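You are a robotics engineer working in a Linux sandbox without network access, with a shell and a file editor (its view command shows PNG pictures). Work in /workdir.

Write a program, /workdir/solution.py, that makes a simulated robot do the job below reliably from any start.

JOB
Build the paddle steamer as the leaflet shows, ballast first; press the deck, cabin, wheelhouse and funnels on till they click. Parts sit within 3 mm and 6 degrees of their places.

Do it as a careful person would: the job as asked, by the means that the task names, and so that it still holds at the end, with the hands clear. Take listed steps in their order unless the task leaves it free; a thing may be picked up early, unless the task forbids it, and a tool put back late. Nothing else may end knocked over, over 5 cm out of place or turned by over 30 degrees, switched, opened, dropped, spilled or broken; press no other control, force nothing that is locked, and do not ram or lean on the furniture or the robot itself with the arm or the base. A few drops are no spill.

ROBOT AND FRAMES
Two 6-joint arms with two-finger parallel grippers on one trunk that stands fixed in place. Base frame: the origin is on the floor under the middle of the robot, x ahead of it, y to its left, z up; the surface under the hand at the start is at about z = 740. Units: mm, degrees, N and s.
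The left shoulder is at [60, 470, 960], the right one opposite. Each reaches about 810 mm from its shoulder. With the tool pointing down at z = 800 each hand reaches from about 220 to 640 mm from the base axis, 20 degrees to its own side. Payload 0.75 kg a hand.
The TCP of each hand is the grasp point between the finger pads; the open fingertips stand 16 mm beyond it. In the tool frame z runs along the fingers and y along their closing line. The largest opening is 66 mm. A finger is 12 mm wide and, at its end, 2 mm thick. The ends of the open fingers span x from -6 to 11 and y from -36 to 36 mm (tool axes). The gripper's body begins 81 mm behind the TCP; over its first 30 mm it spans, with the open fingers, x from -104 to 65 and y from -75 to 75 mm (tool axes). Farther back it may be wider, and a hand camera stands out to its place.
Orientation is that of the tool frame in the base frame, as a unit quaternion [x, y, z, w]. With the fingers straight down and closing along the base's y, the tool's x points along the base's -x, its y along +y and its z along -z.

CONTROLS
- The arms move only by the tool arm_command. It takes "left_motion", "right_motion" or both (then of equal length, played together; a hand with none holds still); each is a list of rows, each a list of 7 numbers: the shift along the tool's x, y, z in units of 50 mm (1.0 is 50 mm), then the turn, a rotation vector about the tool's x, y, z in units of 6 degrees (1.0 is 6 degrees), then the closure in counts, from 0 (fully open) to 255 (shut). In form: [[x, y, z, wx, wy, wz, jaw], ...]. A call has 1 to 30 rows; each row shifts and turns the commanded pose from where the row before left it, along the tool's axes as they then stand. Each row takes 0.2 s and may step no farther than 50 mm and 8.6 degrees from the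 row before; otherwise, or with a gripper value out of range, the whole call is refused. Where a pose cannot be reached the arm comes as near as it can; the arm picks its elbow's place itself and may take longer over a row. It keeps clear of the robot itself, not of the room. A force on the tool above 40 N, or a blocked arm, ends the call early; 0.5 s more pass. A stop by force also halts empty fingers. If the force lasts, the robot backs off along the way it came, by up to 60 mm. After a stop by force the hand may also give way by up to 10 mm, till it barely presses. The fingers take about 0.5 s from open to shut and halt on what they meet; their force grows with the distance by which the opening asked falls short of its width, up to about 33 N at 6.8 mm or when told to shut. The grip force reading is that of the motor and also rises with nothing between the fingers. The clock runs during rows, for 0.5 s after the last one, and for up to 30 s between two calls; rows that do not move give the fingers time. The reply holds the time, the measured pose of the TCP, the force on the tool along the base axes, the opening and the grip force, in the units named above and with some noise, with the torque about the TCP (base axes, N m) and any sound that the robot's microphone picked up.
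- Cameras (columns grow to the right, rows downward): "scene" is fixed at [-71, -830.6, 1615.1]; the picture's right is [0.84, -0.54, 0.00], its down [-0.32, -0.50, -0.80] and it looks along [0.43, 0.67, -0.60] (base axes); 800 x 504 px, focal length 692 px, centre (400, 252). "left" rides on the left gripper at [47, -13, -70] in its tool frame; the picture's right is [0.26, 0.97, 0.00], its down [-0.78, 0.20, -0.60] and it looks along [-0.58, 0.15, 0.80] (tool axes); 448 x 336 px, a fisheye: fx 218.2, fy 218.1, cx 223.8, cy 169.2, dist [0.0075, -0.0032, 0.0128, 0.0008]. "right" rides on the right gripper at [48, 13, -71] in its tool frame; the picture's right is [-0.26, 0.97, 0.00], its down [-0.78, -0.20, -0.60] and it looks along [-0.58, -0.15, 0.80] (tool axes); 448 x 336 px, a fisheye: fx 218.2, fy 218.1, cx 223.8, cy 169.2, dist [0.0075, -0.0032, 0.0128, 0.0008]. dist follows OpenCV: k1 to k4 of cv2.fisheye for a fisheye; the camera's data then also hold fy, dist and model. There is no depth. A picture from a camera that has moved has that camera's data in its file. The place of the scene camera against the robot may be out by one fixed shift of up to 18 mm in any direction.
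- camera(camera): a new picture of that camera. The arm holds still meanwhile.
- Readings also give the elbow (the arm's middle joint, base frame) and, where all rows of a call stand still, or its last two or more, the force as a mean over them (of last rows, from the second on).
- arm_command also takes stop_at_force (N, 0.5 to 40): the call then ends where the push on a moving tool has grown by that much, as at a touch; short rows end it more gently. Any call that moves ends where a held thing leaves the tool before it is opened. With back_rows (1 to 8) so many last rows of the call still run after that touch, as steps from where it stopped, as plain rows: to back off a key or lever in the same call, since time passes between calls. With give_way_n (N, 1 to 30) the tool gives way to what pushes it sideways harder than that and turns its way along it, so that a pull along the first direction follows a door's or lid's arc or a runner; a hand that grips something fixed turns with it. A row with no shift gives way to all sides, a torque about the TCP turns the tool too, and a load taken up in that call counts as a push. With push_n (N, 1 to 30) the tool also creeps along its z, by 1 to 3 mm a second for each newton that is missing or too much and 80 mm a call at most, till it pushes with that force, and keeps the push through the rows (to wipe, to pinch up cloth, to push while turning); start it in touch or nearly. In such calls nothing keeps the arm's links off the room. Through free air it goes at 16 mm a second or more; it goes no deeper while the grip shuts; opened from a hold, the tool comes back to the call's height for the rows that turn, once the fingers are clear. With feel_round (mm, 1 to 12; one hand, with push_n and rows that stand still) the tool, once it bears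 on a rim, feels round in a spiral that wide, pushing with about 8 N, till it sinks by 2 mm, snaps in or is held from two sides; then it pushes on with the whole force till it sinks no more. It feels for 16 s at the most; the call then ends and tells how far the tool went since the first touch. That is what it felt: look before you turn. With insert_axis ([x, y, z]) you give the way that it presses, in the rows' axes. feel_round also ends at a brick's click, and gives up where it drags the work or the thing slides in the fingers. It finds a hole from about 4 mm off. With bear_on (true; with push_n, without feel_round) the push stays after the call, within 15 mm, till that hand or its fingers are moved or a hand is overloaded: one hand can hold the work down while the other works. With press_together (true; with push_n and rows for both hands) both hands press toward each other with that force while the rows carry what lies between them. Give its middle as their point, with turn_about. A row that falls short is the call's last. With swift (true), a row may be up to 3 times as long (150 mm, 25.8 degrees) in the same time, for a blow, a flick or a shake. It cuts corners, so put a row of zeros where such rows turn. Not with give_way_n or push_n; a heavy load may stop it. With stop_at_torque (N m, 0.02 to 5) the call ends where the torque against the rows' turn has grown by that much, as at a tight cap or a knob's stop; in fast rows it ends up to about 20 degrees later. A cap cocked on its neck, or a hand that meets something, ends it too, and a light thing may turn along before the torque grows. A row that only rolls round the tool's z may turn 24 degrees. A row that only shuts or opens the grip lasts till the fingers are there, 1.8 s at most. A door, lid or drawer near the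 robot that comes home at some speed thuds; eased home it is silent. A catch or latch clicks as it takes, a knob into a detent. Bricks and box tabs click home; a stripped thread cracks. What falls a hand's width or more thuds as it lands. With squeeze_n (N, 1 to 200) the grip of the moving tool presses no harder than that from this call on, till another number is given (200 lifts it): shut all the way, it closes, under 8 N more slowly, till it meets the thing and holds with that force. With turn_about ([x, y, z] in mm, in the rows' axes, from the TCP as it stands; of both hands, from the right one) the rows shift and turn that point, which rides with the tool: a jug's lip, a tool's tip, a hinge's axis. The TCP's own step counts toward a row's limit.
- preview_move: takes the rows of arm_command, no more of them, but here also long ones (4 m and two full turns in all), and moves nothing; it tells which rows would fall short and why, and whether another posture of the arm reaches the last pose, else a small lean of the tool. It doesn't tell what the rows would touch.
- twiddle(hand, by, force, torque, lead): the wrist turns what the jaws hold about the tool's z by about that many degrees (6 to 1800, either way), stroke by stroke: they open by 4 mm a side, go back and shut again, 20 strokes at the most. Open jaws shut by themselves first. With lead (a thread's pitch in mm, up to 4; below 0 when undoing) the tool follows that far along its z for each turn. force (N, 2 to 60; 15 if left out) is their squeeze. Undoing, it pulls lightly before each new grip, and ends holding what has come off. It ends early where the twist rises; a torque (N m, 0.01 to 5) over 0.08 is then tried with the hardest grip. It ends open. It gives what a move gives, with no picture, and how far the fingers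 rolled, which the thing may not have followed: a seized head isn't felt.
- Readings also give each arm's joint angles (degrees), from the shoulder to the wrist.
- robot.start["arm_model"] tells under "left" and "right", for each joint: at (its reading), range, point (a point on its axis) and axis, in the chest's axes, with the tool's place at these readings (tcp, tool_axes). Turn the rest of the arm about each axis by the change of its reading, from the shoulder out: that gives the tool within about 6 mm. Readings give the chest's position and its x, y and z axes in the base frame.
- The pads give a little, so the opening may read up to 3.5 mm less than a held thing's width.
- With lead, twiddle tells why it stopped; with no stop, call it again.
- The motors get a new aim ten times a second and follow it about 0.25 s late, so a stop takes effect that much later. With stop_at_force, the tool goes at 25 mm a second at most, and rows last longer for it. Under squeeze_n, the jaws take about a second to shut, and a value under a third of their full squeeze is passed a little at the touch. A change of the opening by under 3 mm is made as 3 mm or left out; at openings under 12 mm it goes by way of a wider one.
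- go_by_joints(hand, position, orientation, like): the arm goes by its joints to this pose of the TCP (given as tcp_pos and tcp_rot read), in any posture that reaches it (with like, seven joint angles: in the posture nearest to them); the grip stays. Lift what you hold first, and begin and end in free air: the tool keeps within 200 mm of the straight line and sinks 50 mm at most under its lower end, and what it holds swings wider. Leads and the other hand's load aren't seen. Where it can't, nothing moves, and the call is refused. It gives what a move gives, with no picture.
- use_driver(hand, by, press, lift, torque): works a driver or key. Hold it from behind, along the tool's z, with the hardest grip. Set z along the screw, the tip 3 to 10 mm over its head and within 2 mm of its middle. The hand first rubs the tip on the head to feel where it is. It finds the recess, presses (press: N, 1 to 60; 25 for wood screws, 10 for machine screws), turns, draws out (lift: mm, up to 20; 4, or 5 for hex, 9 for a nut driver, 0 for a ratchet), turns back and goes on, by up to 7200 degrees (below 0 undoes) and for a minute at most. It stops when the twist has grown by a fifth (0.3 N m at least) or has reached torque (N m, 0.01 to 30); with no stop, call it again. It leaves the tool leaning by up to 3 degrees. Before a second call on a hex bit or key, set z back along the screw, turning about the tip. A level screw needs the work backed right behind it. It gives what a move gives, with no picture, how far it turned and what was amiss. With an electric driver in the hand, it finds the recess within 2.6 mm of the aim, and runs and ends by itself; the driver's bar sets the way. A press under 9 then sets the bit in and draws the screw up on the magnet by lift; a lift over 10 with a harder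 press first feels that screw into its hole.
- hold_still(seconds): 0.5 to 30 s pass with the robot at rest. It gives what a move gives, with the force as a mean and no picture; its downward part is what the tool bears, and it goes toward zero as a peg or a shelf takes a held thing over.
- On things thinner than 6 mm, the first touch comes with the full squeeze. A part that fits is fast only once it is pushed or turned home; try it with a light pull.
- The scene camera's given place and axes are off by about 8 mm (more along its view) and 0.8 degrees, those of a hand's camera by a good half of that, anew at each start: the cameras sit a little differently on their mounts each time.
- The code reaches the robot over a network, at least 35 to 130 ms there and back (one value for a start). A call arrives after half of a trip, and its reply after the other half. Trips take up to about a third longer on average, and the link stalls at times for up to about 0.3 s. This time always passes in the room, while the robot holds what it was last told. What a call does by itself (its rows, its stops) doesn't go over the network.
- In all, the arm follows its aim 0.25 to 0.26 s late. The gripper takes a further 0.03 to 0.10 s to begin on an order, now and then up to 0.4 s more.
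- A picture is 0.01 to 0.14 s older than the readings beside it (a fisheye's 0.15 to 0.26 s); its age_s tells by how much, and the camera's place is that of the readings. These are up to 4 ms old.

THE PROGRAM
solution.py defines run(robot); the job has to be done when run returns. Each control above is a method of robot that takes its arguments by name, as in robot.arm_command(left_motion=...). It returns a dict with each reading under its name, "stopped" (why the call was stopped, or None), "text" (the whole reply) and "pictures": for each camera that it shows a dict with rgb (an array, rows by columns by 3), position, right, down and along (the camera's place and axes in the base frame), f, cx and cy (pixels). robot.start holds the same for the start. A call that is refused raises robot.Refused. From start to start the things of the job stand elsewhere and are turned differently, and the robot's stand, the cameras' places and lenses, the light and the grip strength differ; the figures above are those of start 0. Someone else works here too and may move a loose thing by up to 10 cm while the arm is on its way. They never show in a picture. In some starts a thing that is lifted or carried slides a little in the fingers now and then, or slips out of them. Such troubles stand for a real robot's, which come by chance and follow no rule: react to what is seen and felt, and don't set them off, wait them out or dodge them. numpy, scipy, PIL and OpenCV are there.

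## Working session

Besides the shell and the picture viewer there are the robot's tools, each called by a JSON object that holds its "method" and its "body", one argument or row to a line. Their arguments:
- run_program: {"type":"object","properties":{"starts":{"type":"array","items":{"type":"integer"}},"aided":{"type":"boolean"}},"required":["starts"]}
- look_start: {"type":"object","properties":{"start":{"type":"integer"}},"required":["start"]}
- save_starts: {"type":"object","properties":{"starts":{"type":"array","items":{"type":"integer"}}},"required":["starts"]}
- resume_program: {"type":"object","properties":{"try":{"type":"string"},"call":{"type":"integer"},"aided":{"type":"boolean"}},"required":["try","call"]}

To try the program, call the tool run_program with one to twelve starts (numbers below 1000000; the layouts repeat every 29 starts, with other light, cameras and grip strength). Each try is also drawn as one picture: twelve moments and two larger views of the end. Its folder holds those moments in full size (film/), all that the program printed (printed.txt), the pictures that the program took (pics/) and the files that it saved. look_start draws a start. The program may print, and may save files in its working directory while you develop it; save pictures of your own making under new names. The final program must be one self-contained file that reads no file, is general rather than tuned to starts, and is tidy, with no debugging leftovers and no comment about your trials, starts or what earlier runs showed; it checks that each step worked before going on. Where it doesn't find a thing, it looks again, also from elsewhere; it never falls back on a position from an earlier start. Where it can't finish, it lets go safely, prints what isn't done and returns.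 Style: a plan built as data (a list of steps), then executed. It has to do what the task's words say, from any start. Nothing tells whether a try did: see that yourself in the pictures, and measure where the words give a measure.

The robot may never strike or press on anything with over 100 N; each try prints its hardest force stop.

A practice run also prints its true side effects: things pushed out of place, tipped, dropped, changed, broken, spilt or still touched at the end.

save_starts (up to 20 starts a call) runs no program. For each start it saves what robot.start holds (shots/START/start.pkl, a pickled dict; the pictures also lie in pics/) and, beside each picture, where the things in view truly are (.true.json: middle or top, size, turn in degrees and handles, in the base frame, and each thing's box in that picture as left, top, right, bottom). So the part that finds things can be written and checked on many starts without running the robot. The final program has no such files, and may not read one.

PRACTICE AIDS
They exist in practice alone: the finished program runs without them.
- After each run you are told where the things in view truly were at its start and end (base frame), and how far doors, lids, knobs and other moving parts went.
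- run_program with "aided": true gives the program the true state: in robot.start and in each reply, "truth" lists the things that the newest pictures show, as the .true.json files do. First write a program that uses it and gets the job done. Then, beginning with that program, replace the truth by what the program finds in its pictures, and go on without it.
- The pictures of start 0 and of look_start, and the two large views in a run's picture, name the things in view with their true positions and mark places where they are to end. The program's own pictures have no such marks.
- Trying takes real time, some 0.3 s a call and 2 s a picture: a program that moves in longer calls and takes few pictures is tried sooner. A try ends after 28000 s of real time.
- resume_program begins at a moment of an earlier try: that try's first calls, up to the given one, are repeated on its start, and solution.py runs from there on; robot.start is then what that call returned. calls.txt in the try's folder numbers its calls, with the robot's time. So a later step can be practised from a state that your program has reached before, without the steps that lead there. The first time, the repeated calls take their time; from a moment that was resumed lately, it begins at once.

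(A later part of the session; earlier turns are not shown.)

```bash
cd /workdir; sed -n 1740,2160p solution.py
```

```text
    Step("mast", "mast", "deck", (78, 0, 0), 16),
    Step("aft funnel top", "funnel top", "aft funnel", (0, 0, 35.6), 10.4),
    Step("fore funnel top", "funnel top", "fore funnel", (0, 0, 35.6), 10.4),
    Step("pennant", "pennant", "mast", (0, 0, 70.3), 26.5),
]


def berth(room, hull):
    """A place for the hull at which both hands reach it from above, clear of the other parts."""
    places = np.array([pose([x, y, TABLE], turn(Z * -90)) for x in range(260, 321, 10) for y in (-50, -40, -30)])
    others = cKDTree(room.obstacles(hull)[:, :2])
    outlines = apply(places, hull.kind.skin[::5])
    free = others.query(outlines[..., :2])[0].min(1) * (room.ground(outlines, 6).max(1) == TABLE)
    return places[(np.minimum(free, 45) - 0.3 * np.linalg.norm(places[:, :2, 3] - [280, -40], axis=1)).argmax()]


# ---------------------------------------------------------------- handling the parts

FIRM = doubt([0.6, 0.3, 0.6], [0.7, 1.2, 0.7])      # of a part's pose in the fingers
SLID = doubt([1, 0.4, 1], [2.5, 4, 2])
SWUNG = doubt([7, 0.5, 7], [3, 15, 3])
FIRST = 3                                           # a score that makes a part the first of its kind to be taken
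STRUCTURE = ("hull", "wheel", "deck", "cabin")      # the parts that show best where the boat is
WIDE_SIDE = 19.65                                   # a wider opening than this holds a ballast block by its height


def apart(thing, points):
    return all(np.linalg.norm(thing.middle - point) > 18 for point in points)


def way_out(thing, tool):
    """How far the tool has to draw back for its fingertips to be clear of a part between them."""
    points = apply(inverse(tool), thing.skin)
    return max(25, PAD[2] + 12 - points[np.linalg.norm(points[:, :2], axis=1) < 25, 2].min(initial=0))


def back_off(arm, thing, opening):
    arm.set_opening(opening)
    arm.slide(arm.tool @ pose(-Z * way_out(thing, arm.tool)))


def grip_on(arm, thing, pinch):
    """A part's pose in the fingers that have just shut on it, and so have squared and centred it."""
    held = inverse(arm.tool) @ thing.frame
    centre, axis = pose(apply(held, pinch.centre)), held[:3, :3] @ pinch.axis
    held = shifted(centre @ pose(rotation=swing(axis, Y * np.sign(axis[1]))) @ inverse(centre) @ held, -Y * centre[1, 3])
    if thing.kind.name == "ballast" and not pinch.axis[0] and (arm.gap > WIDE_SIDE) != bool(pinch.axis[2]):
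        return held @ QUARTER_ROLL, replace(pinch, rough=not pinch.rough)
    return held, pinch


def regard(room, arm, view):
    """How the part sits in the fingers now; takes note if it has slid or swung."""
    thing, tool = arm.load, arm.tool
    if arm.gap < 0.4 * arm.pinch.width:
        raise Mishap(f"the {thing.kind.name} has left the fingers")
    guess, others = tool @ arm.grip, [other.solid for other in room.things if other is not thing]
    change = lever(guess[:3, 3] - apply(tool, PAD)) @ np.kron(np.eye(2), tool[:3, :3])

    def judge(prior, schedule, start, handicap):
        found = fit([view], [(thing.kind.shape, pose())], guess, change @ prior @ change.T, schedule, others, start=start)
        return found.quality + cover(view, thing.kind, found.frame, others)[0] - handicap, found.frame

    downs = np.c_[[arm.plumb, -tool[2, :3]] * (X + Z), np.zeros((2, 3))]
    down = tool[:3, :3] @ unit(downs.sum(0)[:3])
    found = [judge(FIRM, NEAR, guess, 0)]
    found += [judge(SLID + 12 * downs.T @ downs, MEDIUM, shifted(guess, down * depth), 0.08) for depth in (-2, 4, 10)]
    found += [judge(SWUNG, FAR[1:], shifted(guess, down * depth), 0.3) for depth in (0, 15)]
    if max(score for score, _ in found) < 1:
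        found += [judge(SWUNG, FAR[1:], shifted(guess, tool[:3, :3] @ way * 14), 0.35) for way in (X, -X, Z, -Z)]
    best = int(np.argmax([score for score, _ in found]))
    thing.frame = found[best][1]
    if best:
        arm.grip = inverse(tool) @ thing.frame
        shift, swung = np.linalg.norm(np.linalg.solve(change, difference(thing.frame, guess)).reshape(2, 3), axis=1)
        if shift > 5 or swung > 8:
            raise Mishap(f"the {thing.kind.name} has slid in the fingers")
    return inverse(tool) @ thing.frame


def sight_boat(room, views):
    """Brings the boat's place up to date. False if the pictures show something else where it should be."""
    hull, main = room.boat[0], [thing for thing in room.boat if thing.kind.name in STRUCTURE]
    guess = pose([*hull.frame[:2, 3], TABLE], turn(Z * heading(hull.frame[:3, 0])))
    found = fit(views, [(thing.kind.shape, inverse(hull.frame) @ thing.frame) for thing in main], guess,
                doubt([4, 4, 1.5], [0.7, 0.7, 2]), FAR[2:], [thing.solid for thing in room.things if thing not in main],
                WOBBLE if len(views) > 1 else None)
    if found.quality < (0.2 if any(thing.kind.name == "deck" for thing in main) else 0.45):
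        return found.length < 250
    room.move_boat(found.frame)
    return True


def boat_by_colour(room, views):
    """The place round its last one at which the pictures show most of the boat's colours."""
    old = best = room.boat[0].frame
    points, steps = np.vstack([thing.skin for thing in room.boat]), np.mgrid[-10:11, -10:11, -5:6].reshape(3, -1).T
    for shift, yaw in ((12, 6), (3, 2)):
        frames = pose(best[:3, 3] + steps * [shift, shift, 0], turns(Z, steps[:, 2] * yaw) @ best[:3, :3])
        total = -1e-4 * abs(steps).sum(1)
        for view in views:
            eye = apply(old @ inverse(best), view.eye)
            rays = unit(points[::len(points) // 600] - eye)
            distance, paints, _ = cast(eye, rays, [thing.solid for thing in room.boat])
            telling = (paints != "") & (paints != "tan")
            probes = apply(inverse(old), eye + rays[telling] * distance[telling, None])
            pixels = view.project(apply(frames, probes)).swapaxes(0, 1)
            total += ((view.likeness(pixels, paints[telling]) - 0.3) * view.shows(pixels) * sample(view.open, pixels)).mean(0)
        best = frames[total.argmax()]
    return best


def carrier_pose(room, views, parent):
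    """The pose of a part of the boat; the small ones sit with some play, and are looked at by themselves."""
    if parent.kind.name in STRUCTURE:
        return parent.frame
    own = fit(views[-1:], [(parent.kind.shape, pose())], parent.frame, doubt([0.6, 0.6, 0.2], [1.5, 1.5, 0.1]), MEDIUM,
              [thing.solid for thing in room.things if thing is not parent])
    return own.frame


class Builder:
    def __init__(self, robot):
        self.room, self.arms = Room(), [Arm(robot, name) for name in ("left", "right")]
        self.fitted = {}        # the part of each step that is done
        self.boat_lost = False
        self.troubles = []      # where parts lay that could not be taken

    # Looking

    def only(self, arm):
        """Gets the other arm out of the way."""
        park(self.room, self.arms[arm is self.arms[0]])
        return arm

    def watch(self, point, distance, count, earlier=()):
        """Pictures of a point from new sides, by the nearest empty hand that can look there."""
        views = []
        for arm in sorted(self.arms, key=lambda arm: np.linalg.norm(point - arm.shoulder) + 60 * arm.parked):
            if not (views or arm.load) and viewpoint(self.room, arm, point, distance) is not None:
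                for _ in range(count):
                    views.append(look(self.room, self.only(arm), point, distance, [*earlier, *views]))
        return views

    def find(self, kind, besides=()):
        """A loose part of that kind, just seen from close by. Each round of the table asks less of its looks."""
        room, earlier = self.room, []
        for least in kind.least - np.array([0, 0.12, 0.24]):
            spots, doubted = [spot for arm in self.arms for spot in table_spots(arm)], []
            while spots:
                options = [thing for thing in room.lying(kind) if len(doubted) < 6 and apart(thing, [*besides, *doubted])]
                thing = min(options, default=None, key=lambda thing: sum(not apart(thing, [at]) for at in self.troubles))
                if thing:
                    point = thing.middle
                    views = self.watch(point, 120 + 0.5 * kind.shape.radius, 2, earlier)
                    review(room, views, thing)
                    for thing in sorted(room.lying(kind), key=lambda thing: not apart(thing, self.troubles)):
                        if np.linalg.norm(thing.middle - point) < 45 and thing.score > least and apart(thing, besides):
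                            return thing
                    doubted.append(point)
                    spots = [point, *sorted(spots, key=lambda spot: np.linalg.norm(spot - point))]
                else:
                    views = self.watch(spots.pop(0), 235, 1, earlier)
                    review(room, views)
                earlier = (earlier + views)[-6:]
        raise Impasse(f"no {kind.name} was found")

    def count_parts(self):
        """Looks closer till every part is accounted for, so that none stands unseen in the arms' way."""
        for kind in (KINDS[name] for name in ("mast", *SEARCH_ORDER)):
            sure = [thing.middle for thing in self.room.lying(kind) if thing.score > kind.least + 0.25]
            with suppress(Impasse, Mishap):
                while len(sure) < kind.count:
                    sure.append(self.find(kind, sure).middle)

    def find_boat(self):
        """Looks for the boat round where it last stood."""
        room, views = self.room, []
        for distance in (260, 200):
            views += self.watch(room.boat[0].middle, distance, 2, views)
            room.move_boat(boat_by_colour(room, views[-2:]))
            self.boat_lost = not sight_boat(room, views[-2:])
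            if not self.boat_lost:
                return
        raise Mishap("the boat was not found")

    def confirm(self, step, views):
        """Makes sure that a step's part sits in its place, with a closer look if need be; else it counts as loose."""
        room, thing = self.room, self.fitted[step.name]
        for again in (False, True):
            views = self.watch(thing.middle, 120, 2) if again else views
            if not views:
                continue
            sight_boat(room, views)
            place = carrier_pose(room, views, self.fitted[step.on]) @ step.place
            seen = weigh(room, views, thing.kind, place, doubt([2, 2, 1.5], 4), but=thing)
            off = difference(seen.frame, place)
            if seen.score > 0.45 and np.linalg.norm(off[:3]) < 2.7 and np.linalg.norm(off[3:]) < 5:
                return
        del self.fitted[step.name]
        room.boat.remove(thing)
        room.loose.append(thing)
        thing.score = FIRST
        raise Mishap(f"the {step.name} is not in its place")

    # Handling

    def feel_ground(self, arm, thing, tool, view):
        """A low grip needs the table's true height. The fingertips feel for it, and the part is placed anew by that."""
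        tips = gripper_corners(tool[None], arm.gap)[0, 8:16]
        touch = shifted(tool, -self.room.headroom(tips) * Z)
        if clearance(touch[None], arm.gap, self.room.rims())[0] < 2:
            return
        arm.slide(shifted(touch, 4 * Z))
        arm.slide(shifted(touch, -2.5 * Z), 3)
        rise = apply(arm.tool, PAD)[2] - apply(touch, PAD)[2]
        afloat, sight = self.room.afloat(thing), view.eye - thing.middle
        thing.frame = shifted(thing.frame, sight / sight[2] * np.clip(rise - afloat, -3, 7))

    def pick(self, route):
        room, thing = self.room, route.thing
        self.troubles.append(thing.middle)
        arm, thing.frame, grip, pinch = route.best_grip()
        kind, tool = thing.kind, thing.frame @ grip
        openings = np.minimum(pinch.width + np.array([22, 16, 10, 5]), WIDEST)
        tools = np.array([tool] * len(openings))
        spare = np.minimum(clearance(tools, openings, route.near(tool, 0), 4), [4, 4, 4, 1])
        opening = openings[np.minimum(spare, np.maximum(2 * room.headroom(gripper_corners(tools, openings)), [0, 0, 2, 2])).argmax()]
        room.failed.append(tool)
        self.only(arm).set_opening(opening, at_once=False)
        travel(room, arm, tool @ pose(-Z * way_out(thing, tool)))

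        view = arm.snap()
        seen = weigh(room, [view], kind, thing.frame, thing.covariance + doubt([2, 2, 0.6], 0.7), but=thing)
        if seen.score < 0.66 * thing.score:
            raise Mishap(f"the {kind.name} is not where it was")
        thing.frame, tool = seen.frame, seen.frame @ grip
        if room.headroom(gripper_corners(tool[None], opening))[0] - room.afloat(thing) < 2.5:
            self.feel_ground(arm, thing, tool, view)
            tool = thing.frame @ grip
            arm.set_opening(pinch.width + SNUG, at_once=False)
        arm.slide(tool)
        arm.settle(tool, PAD, 0.8, 1)
        arrived = np.linalg.norm(apply(arm.tool, PAD) - apply(tool, PAD)) < 4
        if arrived:
            arm.set_opening(0)
        if not max(-5, -0.6 * pinch.width) < arm.gap - pinch.width < 3:
            back_off(arm, thing, opening)
            raise Mishap(f"the fingers missed the {kind.name}")

        room.failed.pop()
        self.troubles.pop()
        if kind.name == "lifebuoy" and kind.lowest(thing.frame) > room.ground(thing.middle) + STAND / 2:
            room.stands.append(Thing(KINDS["stand"], pose(np.r_[thing.middle[:2], kind.lowest(thing.frame)])))
        arm.grip, arm.pinch = grip_on(arm, thing, pinch)
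        arm.load, arm.plumb, arm.tries, arm.clicked = thing, -tool[2, :3], 0, False
        room.loose.remove(thing)
        room.held.append(thing)
        arm.slide(raised(arm, arm.tool, arm.tool[2, 3] + 30))
        return arm

    def release(self, arm, among):
        thing, arm.load = arm.load, None
        self.room.held.remove(thing)
        among.append(thing)
        back_off(arm, thing, arm.pinch.width + 8)

    def put_down(self, arm, frame):
        room, thing = self.room, arm.load
        room.failed.append(frame @ inverse(arm.grip))
        travel(room, self.only(arm), shifted(frame, 25 * Z) @ inverse(arm.grip))
        view = arm.snap()
        tool = frame @ inverse(regard(room, arm, view))
        arm.slide(shifted(tool, 5 * Z))
        arm.slide(shifted(tool, -1.5 * Z), 3)
        arm.follow([arm.joints])
        room.failed.pop()
        thing.score = FIRST
        self.release(arm, room.loose)

    def aim(self, arm, step, twin):
        """The tool's pose at which the part is seated, by a new picture; and that picture."""
        room, view = self.room, arm.snap()
        held = regard(room, arm, view)
        self.boat_lost = not sight_boat(room, [view])
        if self.boat_lost:
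            raise Mishap("the boat is not where it was")
        seat = carrier_pose(room, [view], self.fitted[step.on]) @ step.place @ twin @ inverse(held)
        return seat, view

    def sidestep(self, arm, view):
        """The pose near by from which the camera sees most of the hull past the part in the fingers."""
        hull, tool = self.room.boat[0], arm.tool
        points = np.vstack([gripper_corners(tool[None], arm.gap)[0], arm.load.skin])
        shifts = [shift for shift in turns(Z, np.arange(0, 360, 30)) @ (65 * X)
                  if arm.strain(shifted(tool, shift)) < 1 and self.room.headroom(points + shift) > 15]
        return shifted(tool, max(shifts, default=0, key=lambda shift: Edges(
            view, hull.kind.shape, shifted(hull.frame, -shift), [arm.load.solid]).lengths.sum()))

    def insert(self, arm, step, twin):
        """Lowers the part on to its seat, watching as it goes, and presses it home if it has to click."""
        room = self.room
        seat = self.fitted[step.on].frame @ step.place @ twin @ inverse(arm.grip)
        foot = apply(arm.grip @ inverse(twin), (0, 0, 0))

        def off():
            return apply(arm.tool, foot) - apply(seat, foot)

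        arm.tries += 1
        travel(room, self.only(arm), shifted(seat, Z * (step.entry + 22)))
        seat, view = self.aim(arm, step, twin)
        if step.hides:
            travel(room, arm, self.sidestep(arm, view))
            seat, _ = self.aim(arm, step, twin)
            travel(room, arm, shifted(seat, Z * (step.entry + 22)))
        arm.slide(shifted(seat, Z * (step.entry + 4)), 8)
        arm.settle(shifted(seat, Z * (step.entry + 4)), foot)
        seat, _ = self.aim(arm, step, twin)
        if np.linalg.norm(off()[:2]) > 0.5:
            arm.settle(shifted(seat, Z * (step.entry + 4)), foot)
        arm.slide(shifted(seat, Z * (step.entry - 5)), 3)
        if off()[2] > step.entry - 2.5:
            arm.feel_in()
        if off()[2] < step.entry - 2.5:
            arm.slide(shifted(seat, -2 * Z), 4)
            if step.click:
                arm.press()
        if not (arm.clicked if step.click else off()[2] < 4):
            self.boat_lost = arm.tries == 2
            raise Mishap(f"the {step.name} does not go home")

    # The steps

    def attempt(self, step):
        """Brings the step's part to its place, or to where it can be gripped better."""
        room, kind = self.room, KINDS[step.kind]
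        arm = next((arm for arm in self.arms if arm.load), None)
        if not (arm and arm.clicked and step.click):
            if self.boat_lost:
                self.find_boat()
            thing = arm.load if arm else self.find(kind)
            goal = self.fitted[step.on].frame @ step.place if step.on else berth(room, thing)
            if not (step.on or arm) and (abs(difference(thing.frame, goal)) < [25, 20, 5, 5, 5, 10]).all():
                room.loose.remove(thing)
                room.boat.append(thing)
                self.fitted[step.name] = thing
                return
            route = Route(room, self.arms, thing, goal, bool(step.on))
            arm = arm or self.pick(route)
            frame, final = route.best_destination(arm)
            if not (final and step.on):
                return self.put_down(arm, frame)
            self.insert(arm, step, inverse(goal) @ frame)
        thing = self.fitted[step.name] = arm.load
        thing.frame = self.fitted[step.on].frame @ step.place
        self.release(arm, room.boat)
        views = [arm.snap()]
        if step.click:
            self.boat_lost = not sight_boat(room, views)
        else:
            self.confirm(step, views)

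    def take_stock(self):
        """A part that has left the fingers is taken to lie below them."""
        for arm in self.arms:
            if arm.load and arm.gap < 0.4 * arm.pinch.width:
                thing, arm.load = arm.load, None
                spot = np.r_[thing.middle[:2], self.room.ground(thing.middle)]
                thing.frame, thing.score = thing.kind.resting(thing.frame[:3, :3], spot), FIRST
                self.room.held.remove(thing)
                self.room.loose.append(thing)

    def carry_out(self, step):
        for _ in range(25):
            if step.name in self.fitted:
                return
            try:
                self.take_stock()
                self.attempt(step)
            except Mishap as mishap:
                print(f"{step.name}: {str(mishap)[:90]}")
        if step.name not in self.fitted:
            raise Impasse(f"the {step.name} could not be fitted")

    def inspect(self, steps):
        """Looks the finished boat over; a part that has been knocked out of its place is undone again."""
        views = self.watch(self.room.boat[0].middle + 30 * Z, 190, 3)
        for step in steps:
            if step.shows and not step.click and step.on in self.fitted:
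                try:
                    thing = self.fitted[step.name]
                    self.confirm(step, best_views(views, thing.middle, thing.kind.shape.radius))
                except Mishap as mishap:
                    print(mishap)

    def withdraw(self):
        """Puts down what a hand still holds, and gets both arms out of the way."""
        for arm in self.arms * 3:
            with suppress(Mishap):
                self.take_stock()
                if arm.load:
                    self.put_down(arm, resting_place(self.room, arm))
                park(self.room, arm)


def run(robot):
    builder = Builder(robot)
    try:
        survey(builder.room, builder.arms)
        builder.count_parts()
        for _ in range(3):
            for step in PLAN:
                builder.carry_out(step)
            builder.inspect(PLAN)
            if len(builder.fitted) == len(PLAN):
                break
    except (Impasse, Mishap) as reason:
        print(f"Stopping: {reason}.")
    builder.withdraw()
    undone = [step.name for step in PLAN if step.name not in builder.fitted]
    print("Not done: " + ", ".join(undone) if undone else "The paddle steamer is built.")
```

```bash
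cd /workdir; python -m pyflakes solution.py 2>&1 | head; python -m flake8 --version 2>&1 | head -1; awk '{ if (length($0) > 130) print FILENAME": "FNR": "length($0) }' solution.py; grep -n "DEV\|trace\|truth\|open(" solution.py; python - <<'E'
import ast,re
src=open('/workdir/solution.py').read()
t=ast.parse(src)
names=[]
for n in ast.walk(t):
    if isinstance(n,(ast.FunctionDef,ast.ClassDef)): names.append(n.name)
    elif isinstance(n,ast.Name) and isinstance(n.ctx,ast.Store): names.append(n.id)
    elif isinstance(n,ast.Attribute) and isinstance(n.ctx,ast.Store): names.append(n.attr)
    elif isinstance(n,ast.alias): names.append(n.asname or n.name)
    elif isinstance(n,ast.arg): names.append(n.arg)
for n in sorted(set(names)):
    if len(re.findall(r'\b'+re.escape(n)+r'\b',src))<2: print('once:',n)
# unused locals
for f in ast.walk(t):
    if isinstance(f,ast.FunctionDef):
        st={n.id for n in ast.walk(f) if isinstance(n,ast.Name) and isinstance(n.ctx,ast.Store)}|{a.arg for a in f.args.args}
        ld={n.id for n in ast.walk(f) if isinstance(n,ast.Name) and isinstance(n.ctx,ast.Load)}
        u=st-ld-{'_','self'}
        if u: print(f.name,u)
E
```

```text
python3.13: No module named pyflakes
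python3.13: No module named flake8
solution.py: 220: 133
solution.py: 1108: 132
solution.py: 1275: 131
solution.py: 1456: 132
solution.py: 1526: 132
solution.py: 1967: 133
once: __post_init__
once: areas
```

```bash
cd /workdir; for s in 90 106 99 89 86; do echo == $s; cat runs/034_start$s/printed.txt | head -20; done; sed -n 1,40p dev/tr.py
```

```text
== 90
aft ballast: the left arm fell short: stopped in row 7 (left hand): the held thing left the tool; the c
aft ballast: the left arm fell short: stopped in row 6 (left hand): the held thing left the tool; the c
deck: the left arm fell short: stopped in row 16 (left hand): the held thing left the tool; the 
The paddle steamer is built.
calls 847 time 1707 cpu 187
== 106
aft ballast: the left arm fell short: stopped in row 5 (left hand): the held thing left the tool; the c
aft ballast: the left arm fell short: stopped in row 6 (left hand): the held thing left the tool; the c
fore funnel: the right arm fell short: stopped in row 6 (right hand): the held thing left the tool; the
The paddle steamer is built.
calls 783 time 1565 cpu 177
== 99
paddle wheel: the left arm fell short: stopped in row 6 (left hand): the held thing left the tool; the c
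The paddle steamer is built.
calls 760 time 1469 cpu 142
== 89
deck: the deck is not where it was
deck: the left arm fell short: stopped in row 12 (left hand): the held thing left the tool; the 
The paddle steamer is built.
calls 825 time 1613 cpu 167
== 86
fore ballast: the ballast is not where it was
cabin: the cabin has slid in the fingers
The paddle steamer is built.
calls 707 time 1375 cpu 150
"""tr.py RUN word [a-b]: truth of things over time"""
from tv import *
run,word=sys.argv[1:3]; a,b=map(int,sys.argv[3].split('-')) if len(sys.argv)>3 else (0,9999); last=None
for e in entries(run):
    if e[0]=='call' and a<=e[1]<=b and e[4].get('truth'):
        T=[(t['name'][-8:],[round(x) for x in t['centre']],round(t['yaw']),t.get('tilt')) for t in e[4]['truth'] if word in t['name'] and 'centre' in t]
        if T and T!=last: print(e[1],round(e[4].get('time',0)),e[2],*T); last=T
```

```bash
cd /workdir/dev; for s in 90 106 99; do echo == $s; grep -n -B8 -A2 "left the tool" ../runs/034_start$s/trace.txt | cut -c1-220 | head -60; done
```

```text
== 90
51-165 354s boat  q[0.91] length[433.84] moved[0.0 -1.3 0.2 -0.1 0.1 0.0] z[-0.76]
52-165 354s check fore ballast score[1.16] off[1.3 0.1 -0.4 -1.7 -3.6 -0.2]
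53-165 354s == aft ballast cpu[50.85]
54-170 365s board  q[0.68] length[771.87] moved[-0.3 3.0 -0.0 -0.0 -0.0 0.3]
55-170 365s board  q[0.00] length[0.00] moved[0.0 0.0 0.0 -0.0 0.0 -0.0]
56-170 365s find ballast score[1.33]
57-173 376s last ballast score[1.40] moved[0.8 -1.0 -0.3 -0.2 0.2 -0.0] cost[1.01] tilt[0.04]
58-177 382s grip ballast gap[19.10] width[20] miss[0.0 0.3 -1.7 -0.3 0.0 0.1] shut[0.8 0.1 0.1 -0.0 0.2 0.2]
59:179 387s   ! stopped in row 7 (left hand): the held thing left the tool; the commanded pose is now the measured one [] 
60:179 387s MISHAP the left arm fell short: stopped in row 7 (left hand): the held thing left the tool; the commanded pose is now the measured one 
61-179 387s == aft ballast cpu[56.77]
62-185 395s board  q[0.64] length[565.88] moved[0.5 -1.7 0.0 -0.0 -0.0 0.3]
--
71-203 440s put ballast tilt[1.39] at[349.7 242.6 750.0]
72-206 444s down  miss[-0.2 1.2 -0.4 0.1 0.1 0.1]
73-209 449s == aft ballast cpu[65.19]
74-214 457s board  q[0.33] length[310.90] moved[1.4 -2.9 0.0 -0.0 -0.0 0.2]
75-214 457s board  q[0.00] length[0.00] moved[0.0 0.0 0.0 -0.0 -0.0 0.0]
76-214 457s find ballast score[1.46]
77-218 472s last ballast score[1.39] moved[-2.8 1.4 -1.7 -0.3 -0.4 -0.4] cost[5.78] tilt[48.58]
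78-221 476s grip ballast gap[29.00] width[30] miss[0.0 0.2 -0.9 -0.1 0.2 -0.2] shut[0.1 0.0 -0.1 -0.0 0.0 0.0]
79:223 480s   ! stopped in row 6 (left hand): the held thing left the tool; the commanded pose is now the measured one [] 
80:223 480s MISHAP the left arm fell short: stopped in row 6 (left hand): the held thing left the tool; the commanded pose is now the measured one 
81-223 480s == aft ballast cpu[71.22]
82-229 490s board  q[0.35] length[194.79] moved[2.8 -2.9 0.0 -0.0 0.0 0.2]
--
131-323 694s put deck tilt[29.64] at[400.0 300.0 750.0]
132-326 698s down  miss[-0.4 0.2 -0.6 -0.1 0.0 -0.1]
133-329 702s == deck cpu[95.55]
134-334 712s board  q[0.32] length[317.07] moved[4.2 -5.7 0.0 0.0 -0.0 0.2]
135-334 712s board  q[0.63] length[183.42] moved[5.2 -2.3 0.0 0.0 -0.0 -0.2]
136-334 712s find deck score[1.13]
137-338 728s last deck score[1.02] moved[-0.1 0.7 -0.1 0.6 -0.1 -0.0] cost[0.03] tilt[0.43]
138-342 734s grip deck gap[38.30] width[38.30] miss[0.8 -0.3 0.3 -0.2 0.2 -0.2] shut[0.2 0.0 -0.1 -0.0 0.1 0.1]
139:344 740s   ! stopped in row 16 (left hand): the held thing left the tool; the commanded pose is now the measured one [] 
140:344 740s MISHAP the left arm fell short: stopped in row 16 (left hand): the held thing left the tool; the commanded pose is now the measured one 
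141-344 740s == deck cpu[100.69]
142-350 748s board  q[0.64] length[545.80] moved[10.4 -5.1 0.0 0.0 -0.0 0.5]
== 106
42-147 315s boat  q[0.83] length[475.85] moved[0.0 -0.3 0.4 0.1 0.1 -0.0] z[1.59]
43-147 315s check fore ballast score[1.54] off[0.6 1.0 -1.9 2.0 -1.4 -0.6]
44-147 315s == aft ballast cpu[44.60]
45-152 326s board  q[0.61] length[835.24] moved[0.0 -0.2 -0.0 0.0 -0.0 -0.2]
46-152 326s board  q[0.00] length[0.00] moved[0.0 0.0 0.0 0.0 0.0 -0.0]
47-152 326s find ballast score[1.46]
48-155 338s last ballast score[1.36] moved[-1.2 0.1 -0.5 -0.4 -0.2 -0.2] cost[1.03] tilt[0.03]
49-159 343s grip ballast gap[19.20] width[20] miss[-0.0 0.1 -1.1 0.2 -0.1 0.2] shut[-0.3 0.3 -0.2 -0.2 -0.1 -0.0]
50:161 346s   ! stopped in row 5 (left hand): the held thing left the tool; the commanded pose is now the measured one [] 
51:161 346s MISHAP the left arm fell short: stopped in row 5 (left hand): the held thing left the tool; the commanded pose is now the measured one 
52-161 346s == aft ballast cpu[50.60]
53-167 355s board  q[0.64] length[820.13] moved[-0.0 0.3 -0.0 -0.0 -0.0 0.1]
54-167 355s board  q[0.00] length[0.00] moved[0.0 0.0 0.0 0.0 0.0 -0.0]
55-167 355s find ballast score[1.41]
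56-173 366s board  q[0.70] length[637.38] moved[-0.0 -0.7 0.0 0.0 0.0 0.0]
57-173 366s board  q[0.68] length[243.41] moved[-1.9 -3.2 -0.0 0.0 -0.0 -0.2]
58-173 366s find ballast score[1.43]
59-176 374s last ballast score[1.40] moved[-0.2 0.6 -1.0 0.1 0.1 0.1] cost[1.56] tilt[0.35]
60-180 379s grip ballast gap[19.20] width[20] miss[0.1 0.4 -0.9 -0.6 -0.1 0.1] shut[0.7 -0.4 -0.1 0.1 0.2 0.1]
61:181 381s   ! stopped in row 6 (left hand): the held thing left the tool; the commanded pose is now the measured one [] 
62:181 381s MISHAP the left arm fell short: stopped in row 6 (left hand): the held thing left the tool; the commanded pose is now the measured one 
63-181 381s == aft ballast cpu[57.01]
64-187 390s board  q[0.69] length[427.76] moved[0.1 0.1 0.0 0.0 0.0 0.1]
--
267-521 1043s put funnel tilt[51.42] at[280.0 -280.0 740.0]
268-524 1048s down  miss[-0.4 -0.1 -0.1 0.3 -0.0 0.1]
269-527 1052s == fore funnel cpu[123.20]
270-532 1063s board  q[0.51] length[190.26] moved[1.9 1.6 0.0 -0.0 0.0 -0.1]
271-532 1063s board  q[0.63] length[428.65] moved[11.0 5.4 -0.0 0.0 -0.0 0.2]
272-532 1063s find funnel score[1.32]
273-535 1072s last funnel score[1.26] moved[1.0 0.1 -0.2 0.1 -0.1 0.0] cost[0.31] tilt[0.21]
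274-538 1076s grip funnel gap[18.40] width[20] miss[-0.6 -0.1 -0.5 0.1 -0.1 -0.2] shut[0.1 1.0 -0.0 -0.3 0.1 -0.1]
275:540 1080s   ! stopped in row 6 (right hand): the held thing left the tool; the commanded pose is now the measured one [] 
276:540 1080s MISHAP the right arm fell short: stopped in row 6 (right hand): the held thing left the tool; the commanded pose is now the measured one 
277-540 1080s == fore funnel cpu[129.53]
278-546 1089s board  q[0.54] length[105.45] moved[1.3 1.2 0.0 -0.0 -0.0 0.1]
== 99
74-216 426s boat  q[0.75] length[554.94] moved[-0.1 0.5 -0.1 -0.0 0.1 -0.0] z[0.40]
75-216 426s check aft ballast score[1.49] off[0.3 -0.7 -0.9 0.8 -0.0 -0.0]
76-216 426s == paddle wheel cpu[53.64]
77-221 437s board  q[0.67] length[904.12] moved[-0.4 -2.2 -0.0 0.0 -0.0 -0.1]
78-221 437s board  q[0.58] length[135.70] moved[-1.1 -0.3 0.0 0.0 0.0 0.1]
79-221 437s find wheel score[1.61]
80-225 449s last wheel score[1.63] moved[0.4 0.7 -0.1 -0.1 0.0 0.1] cost[1.65] tilt[0.17]
81-229 455s grip wheel gap[48.80] width[50.60] miss[-0.2 -0.2 -0.2 0.2 -0.2 0.0] shut[0.3 0.3 -0.1 -0.1 0.1 -0.1]
82:231 459s   ! stopped in row 6 (left hand): the held thing left the tool; the commanded pose is now the measured one [] 
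83:231 459s MISHAP the left arm fell short: stopped in row 6 (left hand): the held thing left the tool; the commanded pose is now the measured one 
84-231 459s == paddle wheel cpu[57.03]
85-237 467s board  q[0.62] length[797.43] moved[1.8 0.8 -0.0 0.0 -0.0 0.2]
```

```bash
cd /workdir; cat dev/ed.py; grep -n "areas" dev/*.py | head -5; for n in 220 1108 1275 1456 1526 1967; do sed -n ${n}p solution.py; done; awk 'length($0)>120' solution.py | wc -l; awk 'length($0)>126 {print FNR": "$0}' solution.py
```

```text
def sub(p,*pairs):
    p='/workdir/'+p; s=open(p).read()
    for a,b in zip(pairs[::2],pairs[1::2]):
        assert s.count(a)==1,(p,a,s.count(a)); s=s.replace(a,b)
    open(p,'w').write(s)
dev/solution_hook_034.py:173:        self.normals, self.areas = unit(diagonals), np.linalg.norm(diagonals, axis=1) / 2
    lofts = [stack([(OUTLINE * [0.955, 0.85], 0), (OUTLINE, 22), (OUTLINE, RIM), (inner, RIM), (inset(OUTLINE, 4.1), FLOOR)], "red")]
    grid = np.stack(np.meshgrid(*(np.arange(a - 4 * step, b + 5 * step, step) for a, b in zip(corners.min(0), corners.max(0)))), -1)
        spare = [clearance(tools, opening, points).min(), gripper[..., 2].min() - floor + margin, room.headroom(gripper).min() + 8]
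    return [np.array([x, y * arm.side, TABLE]) for x, y in ((330, 200), (310, 450), (520, 450), (700, 450), (720, 260), (560, 210))]
    return [Pinch((*at, RIM - 9), np.cross(Z, [*along, 0]), 3.5, 6, np.linalg.norm(at + [15, 0]) / 30 - 1.4) for at, along in walls]
        opening = openings[np.minimum(spare, np.maximum(2 * room.headroom(gripper_corners(tools, openings)), [0, 0, 2, 2])).argmax()]
45
220:     lofts = [stack([(OUTLINE * [0.955, 0.85], 0), (OUTLINE, 22), (OUTLINE, RIM), (inner, RIM), (inset(OUTLINE, 4.1), FLOOR)], "red")]
233:     lofts = [stack([(OUTLINE, -3), (OUTLINE, 0)], "tan"), block(80.3, 38.3, 0, 16, "tan", -24), tube(8.1, 5.7, 0, 16, "tan", 78)]
331:     Kind("ballast", [block(29.8, BLOCK, 0, BLOCK, "steel")], "steel", (UPRIGHT, ON_SIDE, ON_END), folds=2, flips=True, count=2),
771:         self.load = self.grip = self.pinch = None   # the thing in the fingers, its pose in the tool's axes, and how it is held
960: BODY = np.array([[[-35, 35], [-76, 76], [-230, -81]], [[-106, 66], [-28, 28], [-230, -90]], [[30, 67], [-28, 28], [-90, -63]]])
1055:         if thing.score > thing.kind.least - 0.3 and all(other in self.loose and other.score < thing.score for other in rivals):
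1067:         return np.vstack([np.zeros((1, 3))] + [apply(board.frame, points - within * np.sign(points)) for board in self.boards])
1088:         robot = np.maximum((x < PLINTH[0]) * PLINTH[1], (np.hypot(x - SHOULDER[0], abs(y) - SHOULDER[1]) < COLUMN[0]) * COLUMN[1])
1108:     grid = np.stack(np.meshgrid(*(np.arange(a - 4 * step, b + 5 * step, step) for a, b in zip(corners.min(0), corners.max(0)))), -1)
1156:     mask = cv2.morphologyEx(cv2.morphologyEx(mask, cv2.MORPH_CLOSE, np.ones((gap, gap))), cv2.MORPH_OPEN, np.ones((speck, speck)))
1180:             found.append((TABLE, turn(np.cross(Z, thing.outward[beyond.argmax()]) * np.degrees(BOARD / 1.3 / kind.shape.radius))))
1204:             options = [(promise, view, pixel, radius) for view in views for promise, pixel, radius in patches(room, view, kind)
1239:                 best.frame = min(best.frame, best.frame @ QUARTER_ROLL, key=lambda frame: -abs(frame[:3, 2] @ thing.frame[:3, 2]))
1275:         spare = [clearance(tools, opening, points).min(), gripper[..., 2].min() - floor + margin, room.headroom(gripper).min() + 8]
1325: TABLE_CELLS = np.stack(np.meshgrid(*(np.arange(a, b, CELL) for a, b in zip(TABLE_FROM, TABLE_TO)), TABLE + BOARD), -1)[:, :, 0]
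1456:     return [np.array([x, y * arm.side, TABLE]) for x, y in ((330, 200), (310, 450), (520, 450), (700, 450), (720, 260), (560, 210))]
1505: MAKESHIFTS = ((0, 0, 10), (0, 1.5, 10), (0, 0, 5), (10, 0, 12), (0, 1.5, 5), (10, 2, 12), (20, 0, 15), (0, 4, 10), (20, 3, 15))
1526:     return [Pinch((*at, RIM - 9), np.cross(Z, [*along, 0]), 3.5, 6, np.linalg.norm(at + [15, 0]) / 30 - 1.4) for at, along in walls]
1546:     "wheelhouse": [Pinch((0, 0, 17), Y, 37), Pinch((0, 0, 17), X, 29, cost=0.3), Pinch((0, 8, 15), Z, 30, cost=2, rough=True)],
1625:     """The grip that an arm has, as a stack of one; drawn back a little, as the fingertips may touch what the part is set on."""
1683:                 costs = effort(self.room, arm, frames, grips, self.grips.widths[useful], points, wider) + self.onward[arm][useful]
1967:         opening = openings[np.minimum(spare, np.maximum(2 * room.headroom(gripper_corners(tools, openings)), [0, 0, 2, 2])).argmax()]
```

```bash
cd /workdir; awk 'length($0)>120 {print FNR": "$0}' solution.py
```

```text
220:     lofts = [stack([(OUTLINE * [0.955, 0.85], 0), (OUTLINE, 22), (OUTLINE, RIM), (inner, RIM), (inset(OUTLINE, 4.1), FLOOR)], "red")]
233:     lofts = [stack([(OUTLINE, -3), (OUTLINE, 0)], "tan"), block(80.3, 38.3, 0, 16, "tan", -24), tube(8.1, 5.7, 0, 16, "tan", 78)]
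331:     Kind("ballast", [block(29.8, BLOCK, 0, BLOCK, "steel")], "steel", (UPRIGHT, ON_SIDE, ON_END), folds=2, flips=True, count=2),
345:     Kind("funnel top", [tube(11, 8.2, 0, 15, "black")], "black", (UPRIGHT, ON_SIDE), folds=0, flips=True, count=2, odd=0.31),
594:         outer = self.view.likeness(spots + 1.7 * self.normals[:, None], np.where(self.behind == "mirror", "", self.paints))
727:             painted = silhouette(kind, pose(Z * (2 * height - ground), np.diag([1, 1, 0])) @ frame, project, drawn.shape)
771:         self.load = self.grip = self.pinch = None   # the thing in the fingers, its pose in the tool's axes, and how it is held
773:         self.tries, self.clicked = 0, False         # how often it was offered up since, and whether it was heard to click
824:         centres = np.array([places[0], places[1] + 0.7 * (places[2] - places[1]), places[2] + 0.35 * (places[3] - places[2]),
825:                             places[2] + 0.85 * (places[3] - places[2]), apply(tool, [0, 0, -155]), apply(tool, [15, 0, -95])])
879:                                               orientation=Rotation.from_matrix(self.command[:3, :3]).as_quat().tolist()))
960: BODY = np.array([[[-35, 35], [-76, 76], [-230, -81]], [[-106, 66], [-28, 28], [-230, -90]], [[30, 67], [-28, 28], [-90, -63]]])
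990:         return np.cross(unit(np.c_[np.roll(outline, -1, 0) - outline, np.zeros(len(outline))]), Z) @ self.frame[:3, :3].T
1055:         if thing.score > thing.kind.least - 0.3 and all(other in self.loose and other.score < thing.score for other in rivals):
1067:         return np.vstack([np.zeros((1, 3))] + [apply(board.frame, points - within * np.sign(points)) for board in self.boards])
1088:         robot = np.maximum((x < PLINTH[0]) * PLINTH[1], (np.hypot(x - SHOULDER[0], abs(y) - SHOULDER[1]) < COLUMN[0]) * COLUMN[1])
1108:     grid = np.stack(np.meshgrid(*(np.arange(a - 4 * step, b + 5 * step, step) for a, b in zip(corners.min(0), corners.max(0)))), -1)
1148:     """The patches of a kind's paint, of about its size, that nothing known explains: promise, middle pixel and radius."""
1156:     mask = cv2.morphologyEx(cv2.morphologyEx(mask, cv2.MORPH_CLOSE, np.ones((gap, gap))), cv2.MORPH_OPEN, np.ones((speck, speck)))
1157:     found, slack = [], 1.25 if kind.name == "mast" else 1       # a standing mast is slight from above, and shows from afar
1180:             found.append((TABLE, turn(np.cross(Z, thing.outward[beyond.argmax()]) * np.degrees(BOARD / 1.3 / kind.shape.radius))))
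1195:                 found[-1].score -= kind.odd * (rest != kind.rests[0]) + 0.07 * (rest == INVERTED) + 0.04 * (lean is not None)
1204:             options = [(promise, view, pixel, radius) for view in views for promise, pixel, radius in patches(room, view, kind)
1236:                 found += explain(room, near, near[-1], kind, near[-1].project(thing.middle), 0.5 * kind.shape.radius + 5)
1239:                 best.frame = min(best.frame, best.frame @ QUARTER_ROLL, key=lambda frame: -abs(frame[:3, 2] @ thing.frame[:3, 2]))
1275:         spare = [clearance(tools, opening, points).min(), gripper[..., 2].min() - floor + margin, room.headroom(gripper).min() + 8]
1325: TABLE_CELLS = np.stack(np.meshgrid(*(np.arange(a, b, CELL) for a, b in zip(TABLE_FROM, TABLE_TO)), TABLE + BOARD), -1)[:, :, 0]
1360:         clear = view.shows(pixels) * sample(view.open, pixels) * (300 / np.linalg.norm(TABLE_CELLS - view.eye, axis=-1)) ** 4
1412:     spread = np.linalg.inv(found.evidence + 1e-4 * np.eye(6)) + doubt(0.5, [0.7, 0.7, 0.2]) + arm @ doubt(0.4, 0.1) @ arm.T
1456:     return [np.array([x, y * arm.side, TABLE]) for x, y in ((330, 200), (310, 450), (520, 450), (700, 450), (720, 260), (560, 210))]
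1505: MAKESHIFTS = ((0, 0, 10), (0, 1.5, 10), (0, 0, 5), (10, 0, 12), (0, 1.5, 5), (10, 2, 12), (20, 0, 15), (0, 4, 10), (20, 3, 15))
1526:     return [Pinch((*at, RIM - 9), np.cross(Z, [*along, 0]), 3.5, 6, np.linalg.norm(at + [15, 0]) / 30 - 1.4) for at, along in walls]
1538:     "deck": [Pinch((-14, 0, 8), Y, 38.3), Pinch((6, 0, 8), Y, 38.3, cost=0.6), *all_round((78, 0, 9.5), 16.2, 4, 1, True),
1542:     "cabin": [Pinch((0, 0, 17), Y, 45.5), Pinch((28, 0, 36), X, 20.3, 3, 2, True), Pinch((10, 17, 14.6), Z, ROOF, 5, 2, True),
1546:     "wheelhouse": [Pinch((0, 0, 17), Y, 37), Pinch((0, 0, 17), X, 29, cost=0.3), Pinch((0, 8, 15), Z, 30, cost=2, rough=True)],
1566:         self.widths, self.costs, self.rough = np.array([(pinch.width, pinch.cost, pinch.rough) for pinch in self.pinches]).T
1625:     """The grip that an arm has, as a stack of one; drawn back a little, as the fingertips may touch what the part is set on."""
1670:         costs = [effort(self.room, arm, stop @ self.twins, grips, widths, points, rough=True) for stop in self.stops[arm]]
1683:                 costs = effort(self.room, arm, frames, grips, self.grips.widths[useful], points, wider) + self.onward[arm][useful]
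1785:     held = shifted(centre @ pose(rotation=swing(axis, Y * np.sign(axis[1]))) @ inverse(centre) @ held, -Y * centre[1, 3])
1800:         found = fit([view], [(thing.kind.shape, pose())], guess, change @ prior @ change.T, schedule, others, start=start)
1847:             total += ((view.likeness(pixels, paints[telling]) - 0.3) * view.shows(pixels) * sample(view.open, pixels)).mean(0)
1890:                 options = [thing for thing in room.lying(kind) if len(doubted) < 6 and apart(thing, [*besides, *doubted])]
1891:                 thing = min(options, default=None, key=lambda thing: sum(not apart(thing, [at]) for at in self.troubles))
1967:         opening = openings[np.minimum(spare, np.maximum(2 * room.headroom(gripper_corners(tools, openings)), [0, 0, 2, 2])).argmax()]
```

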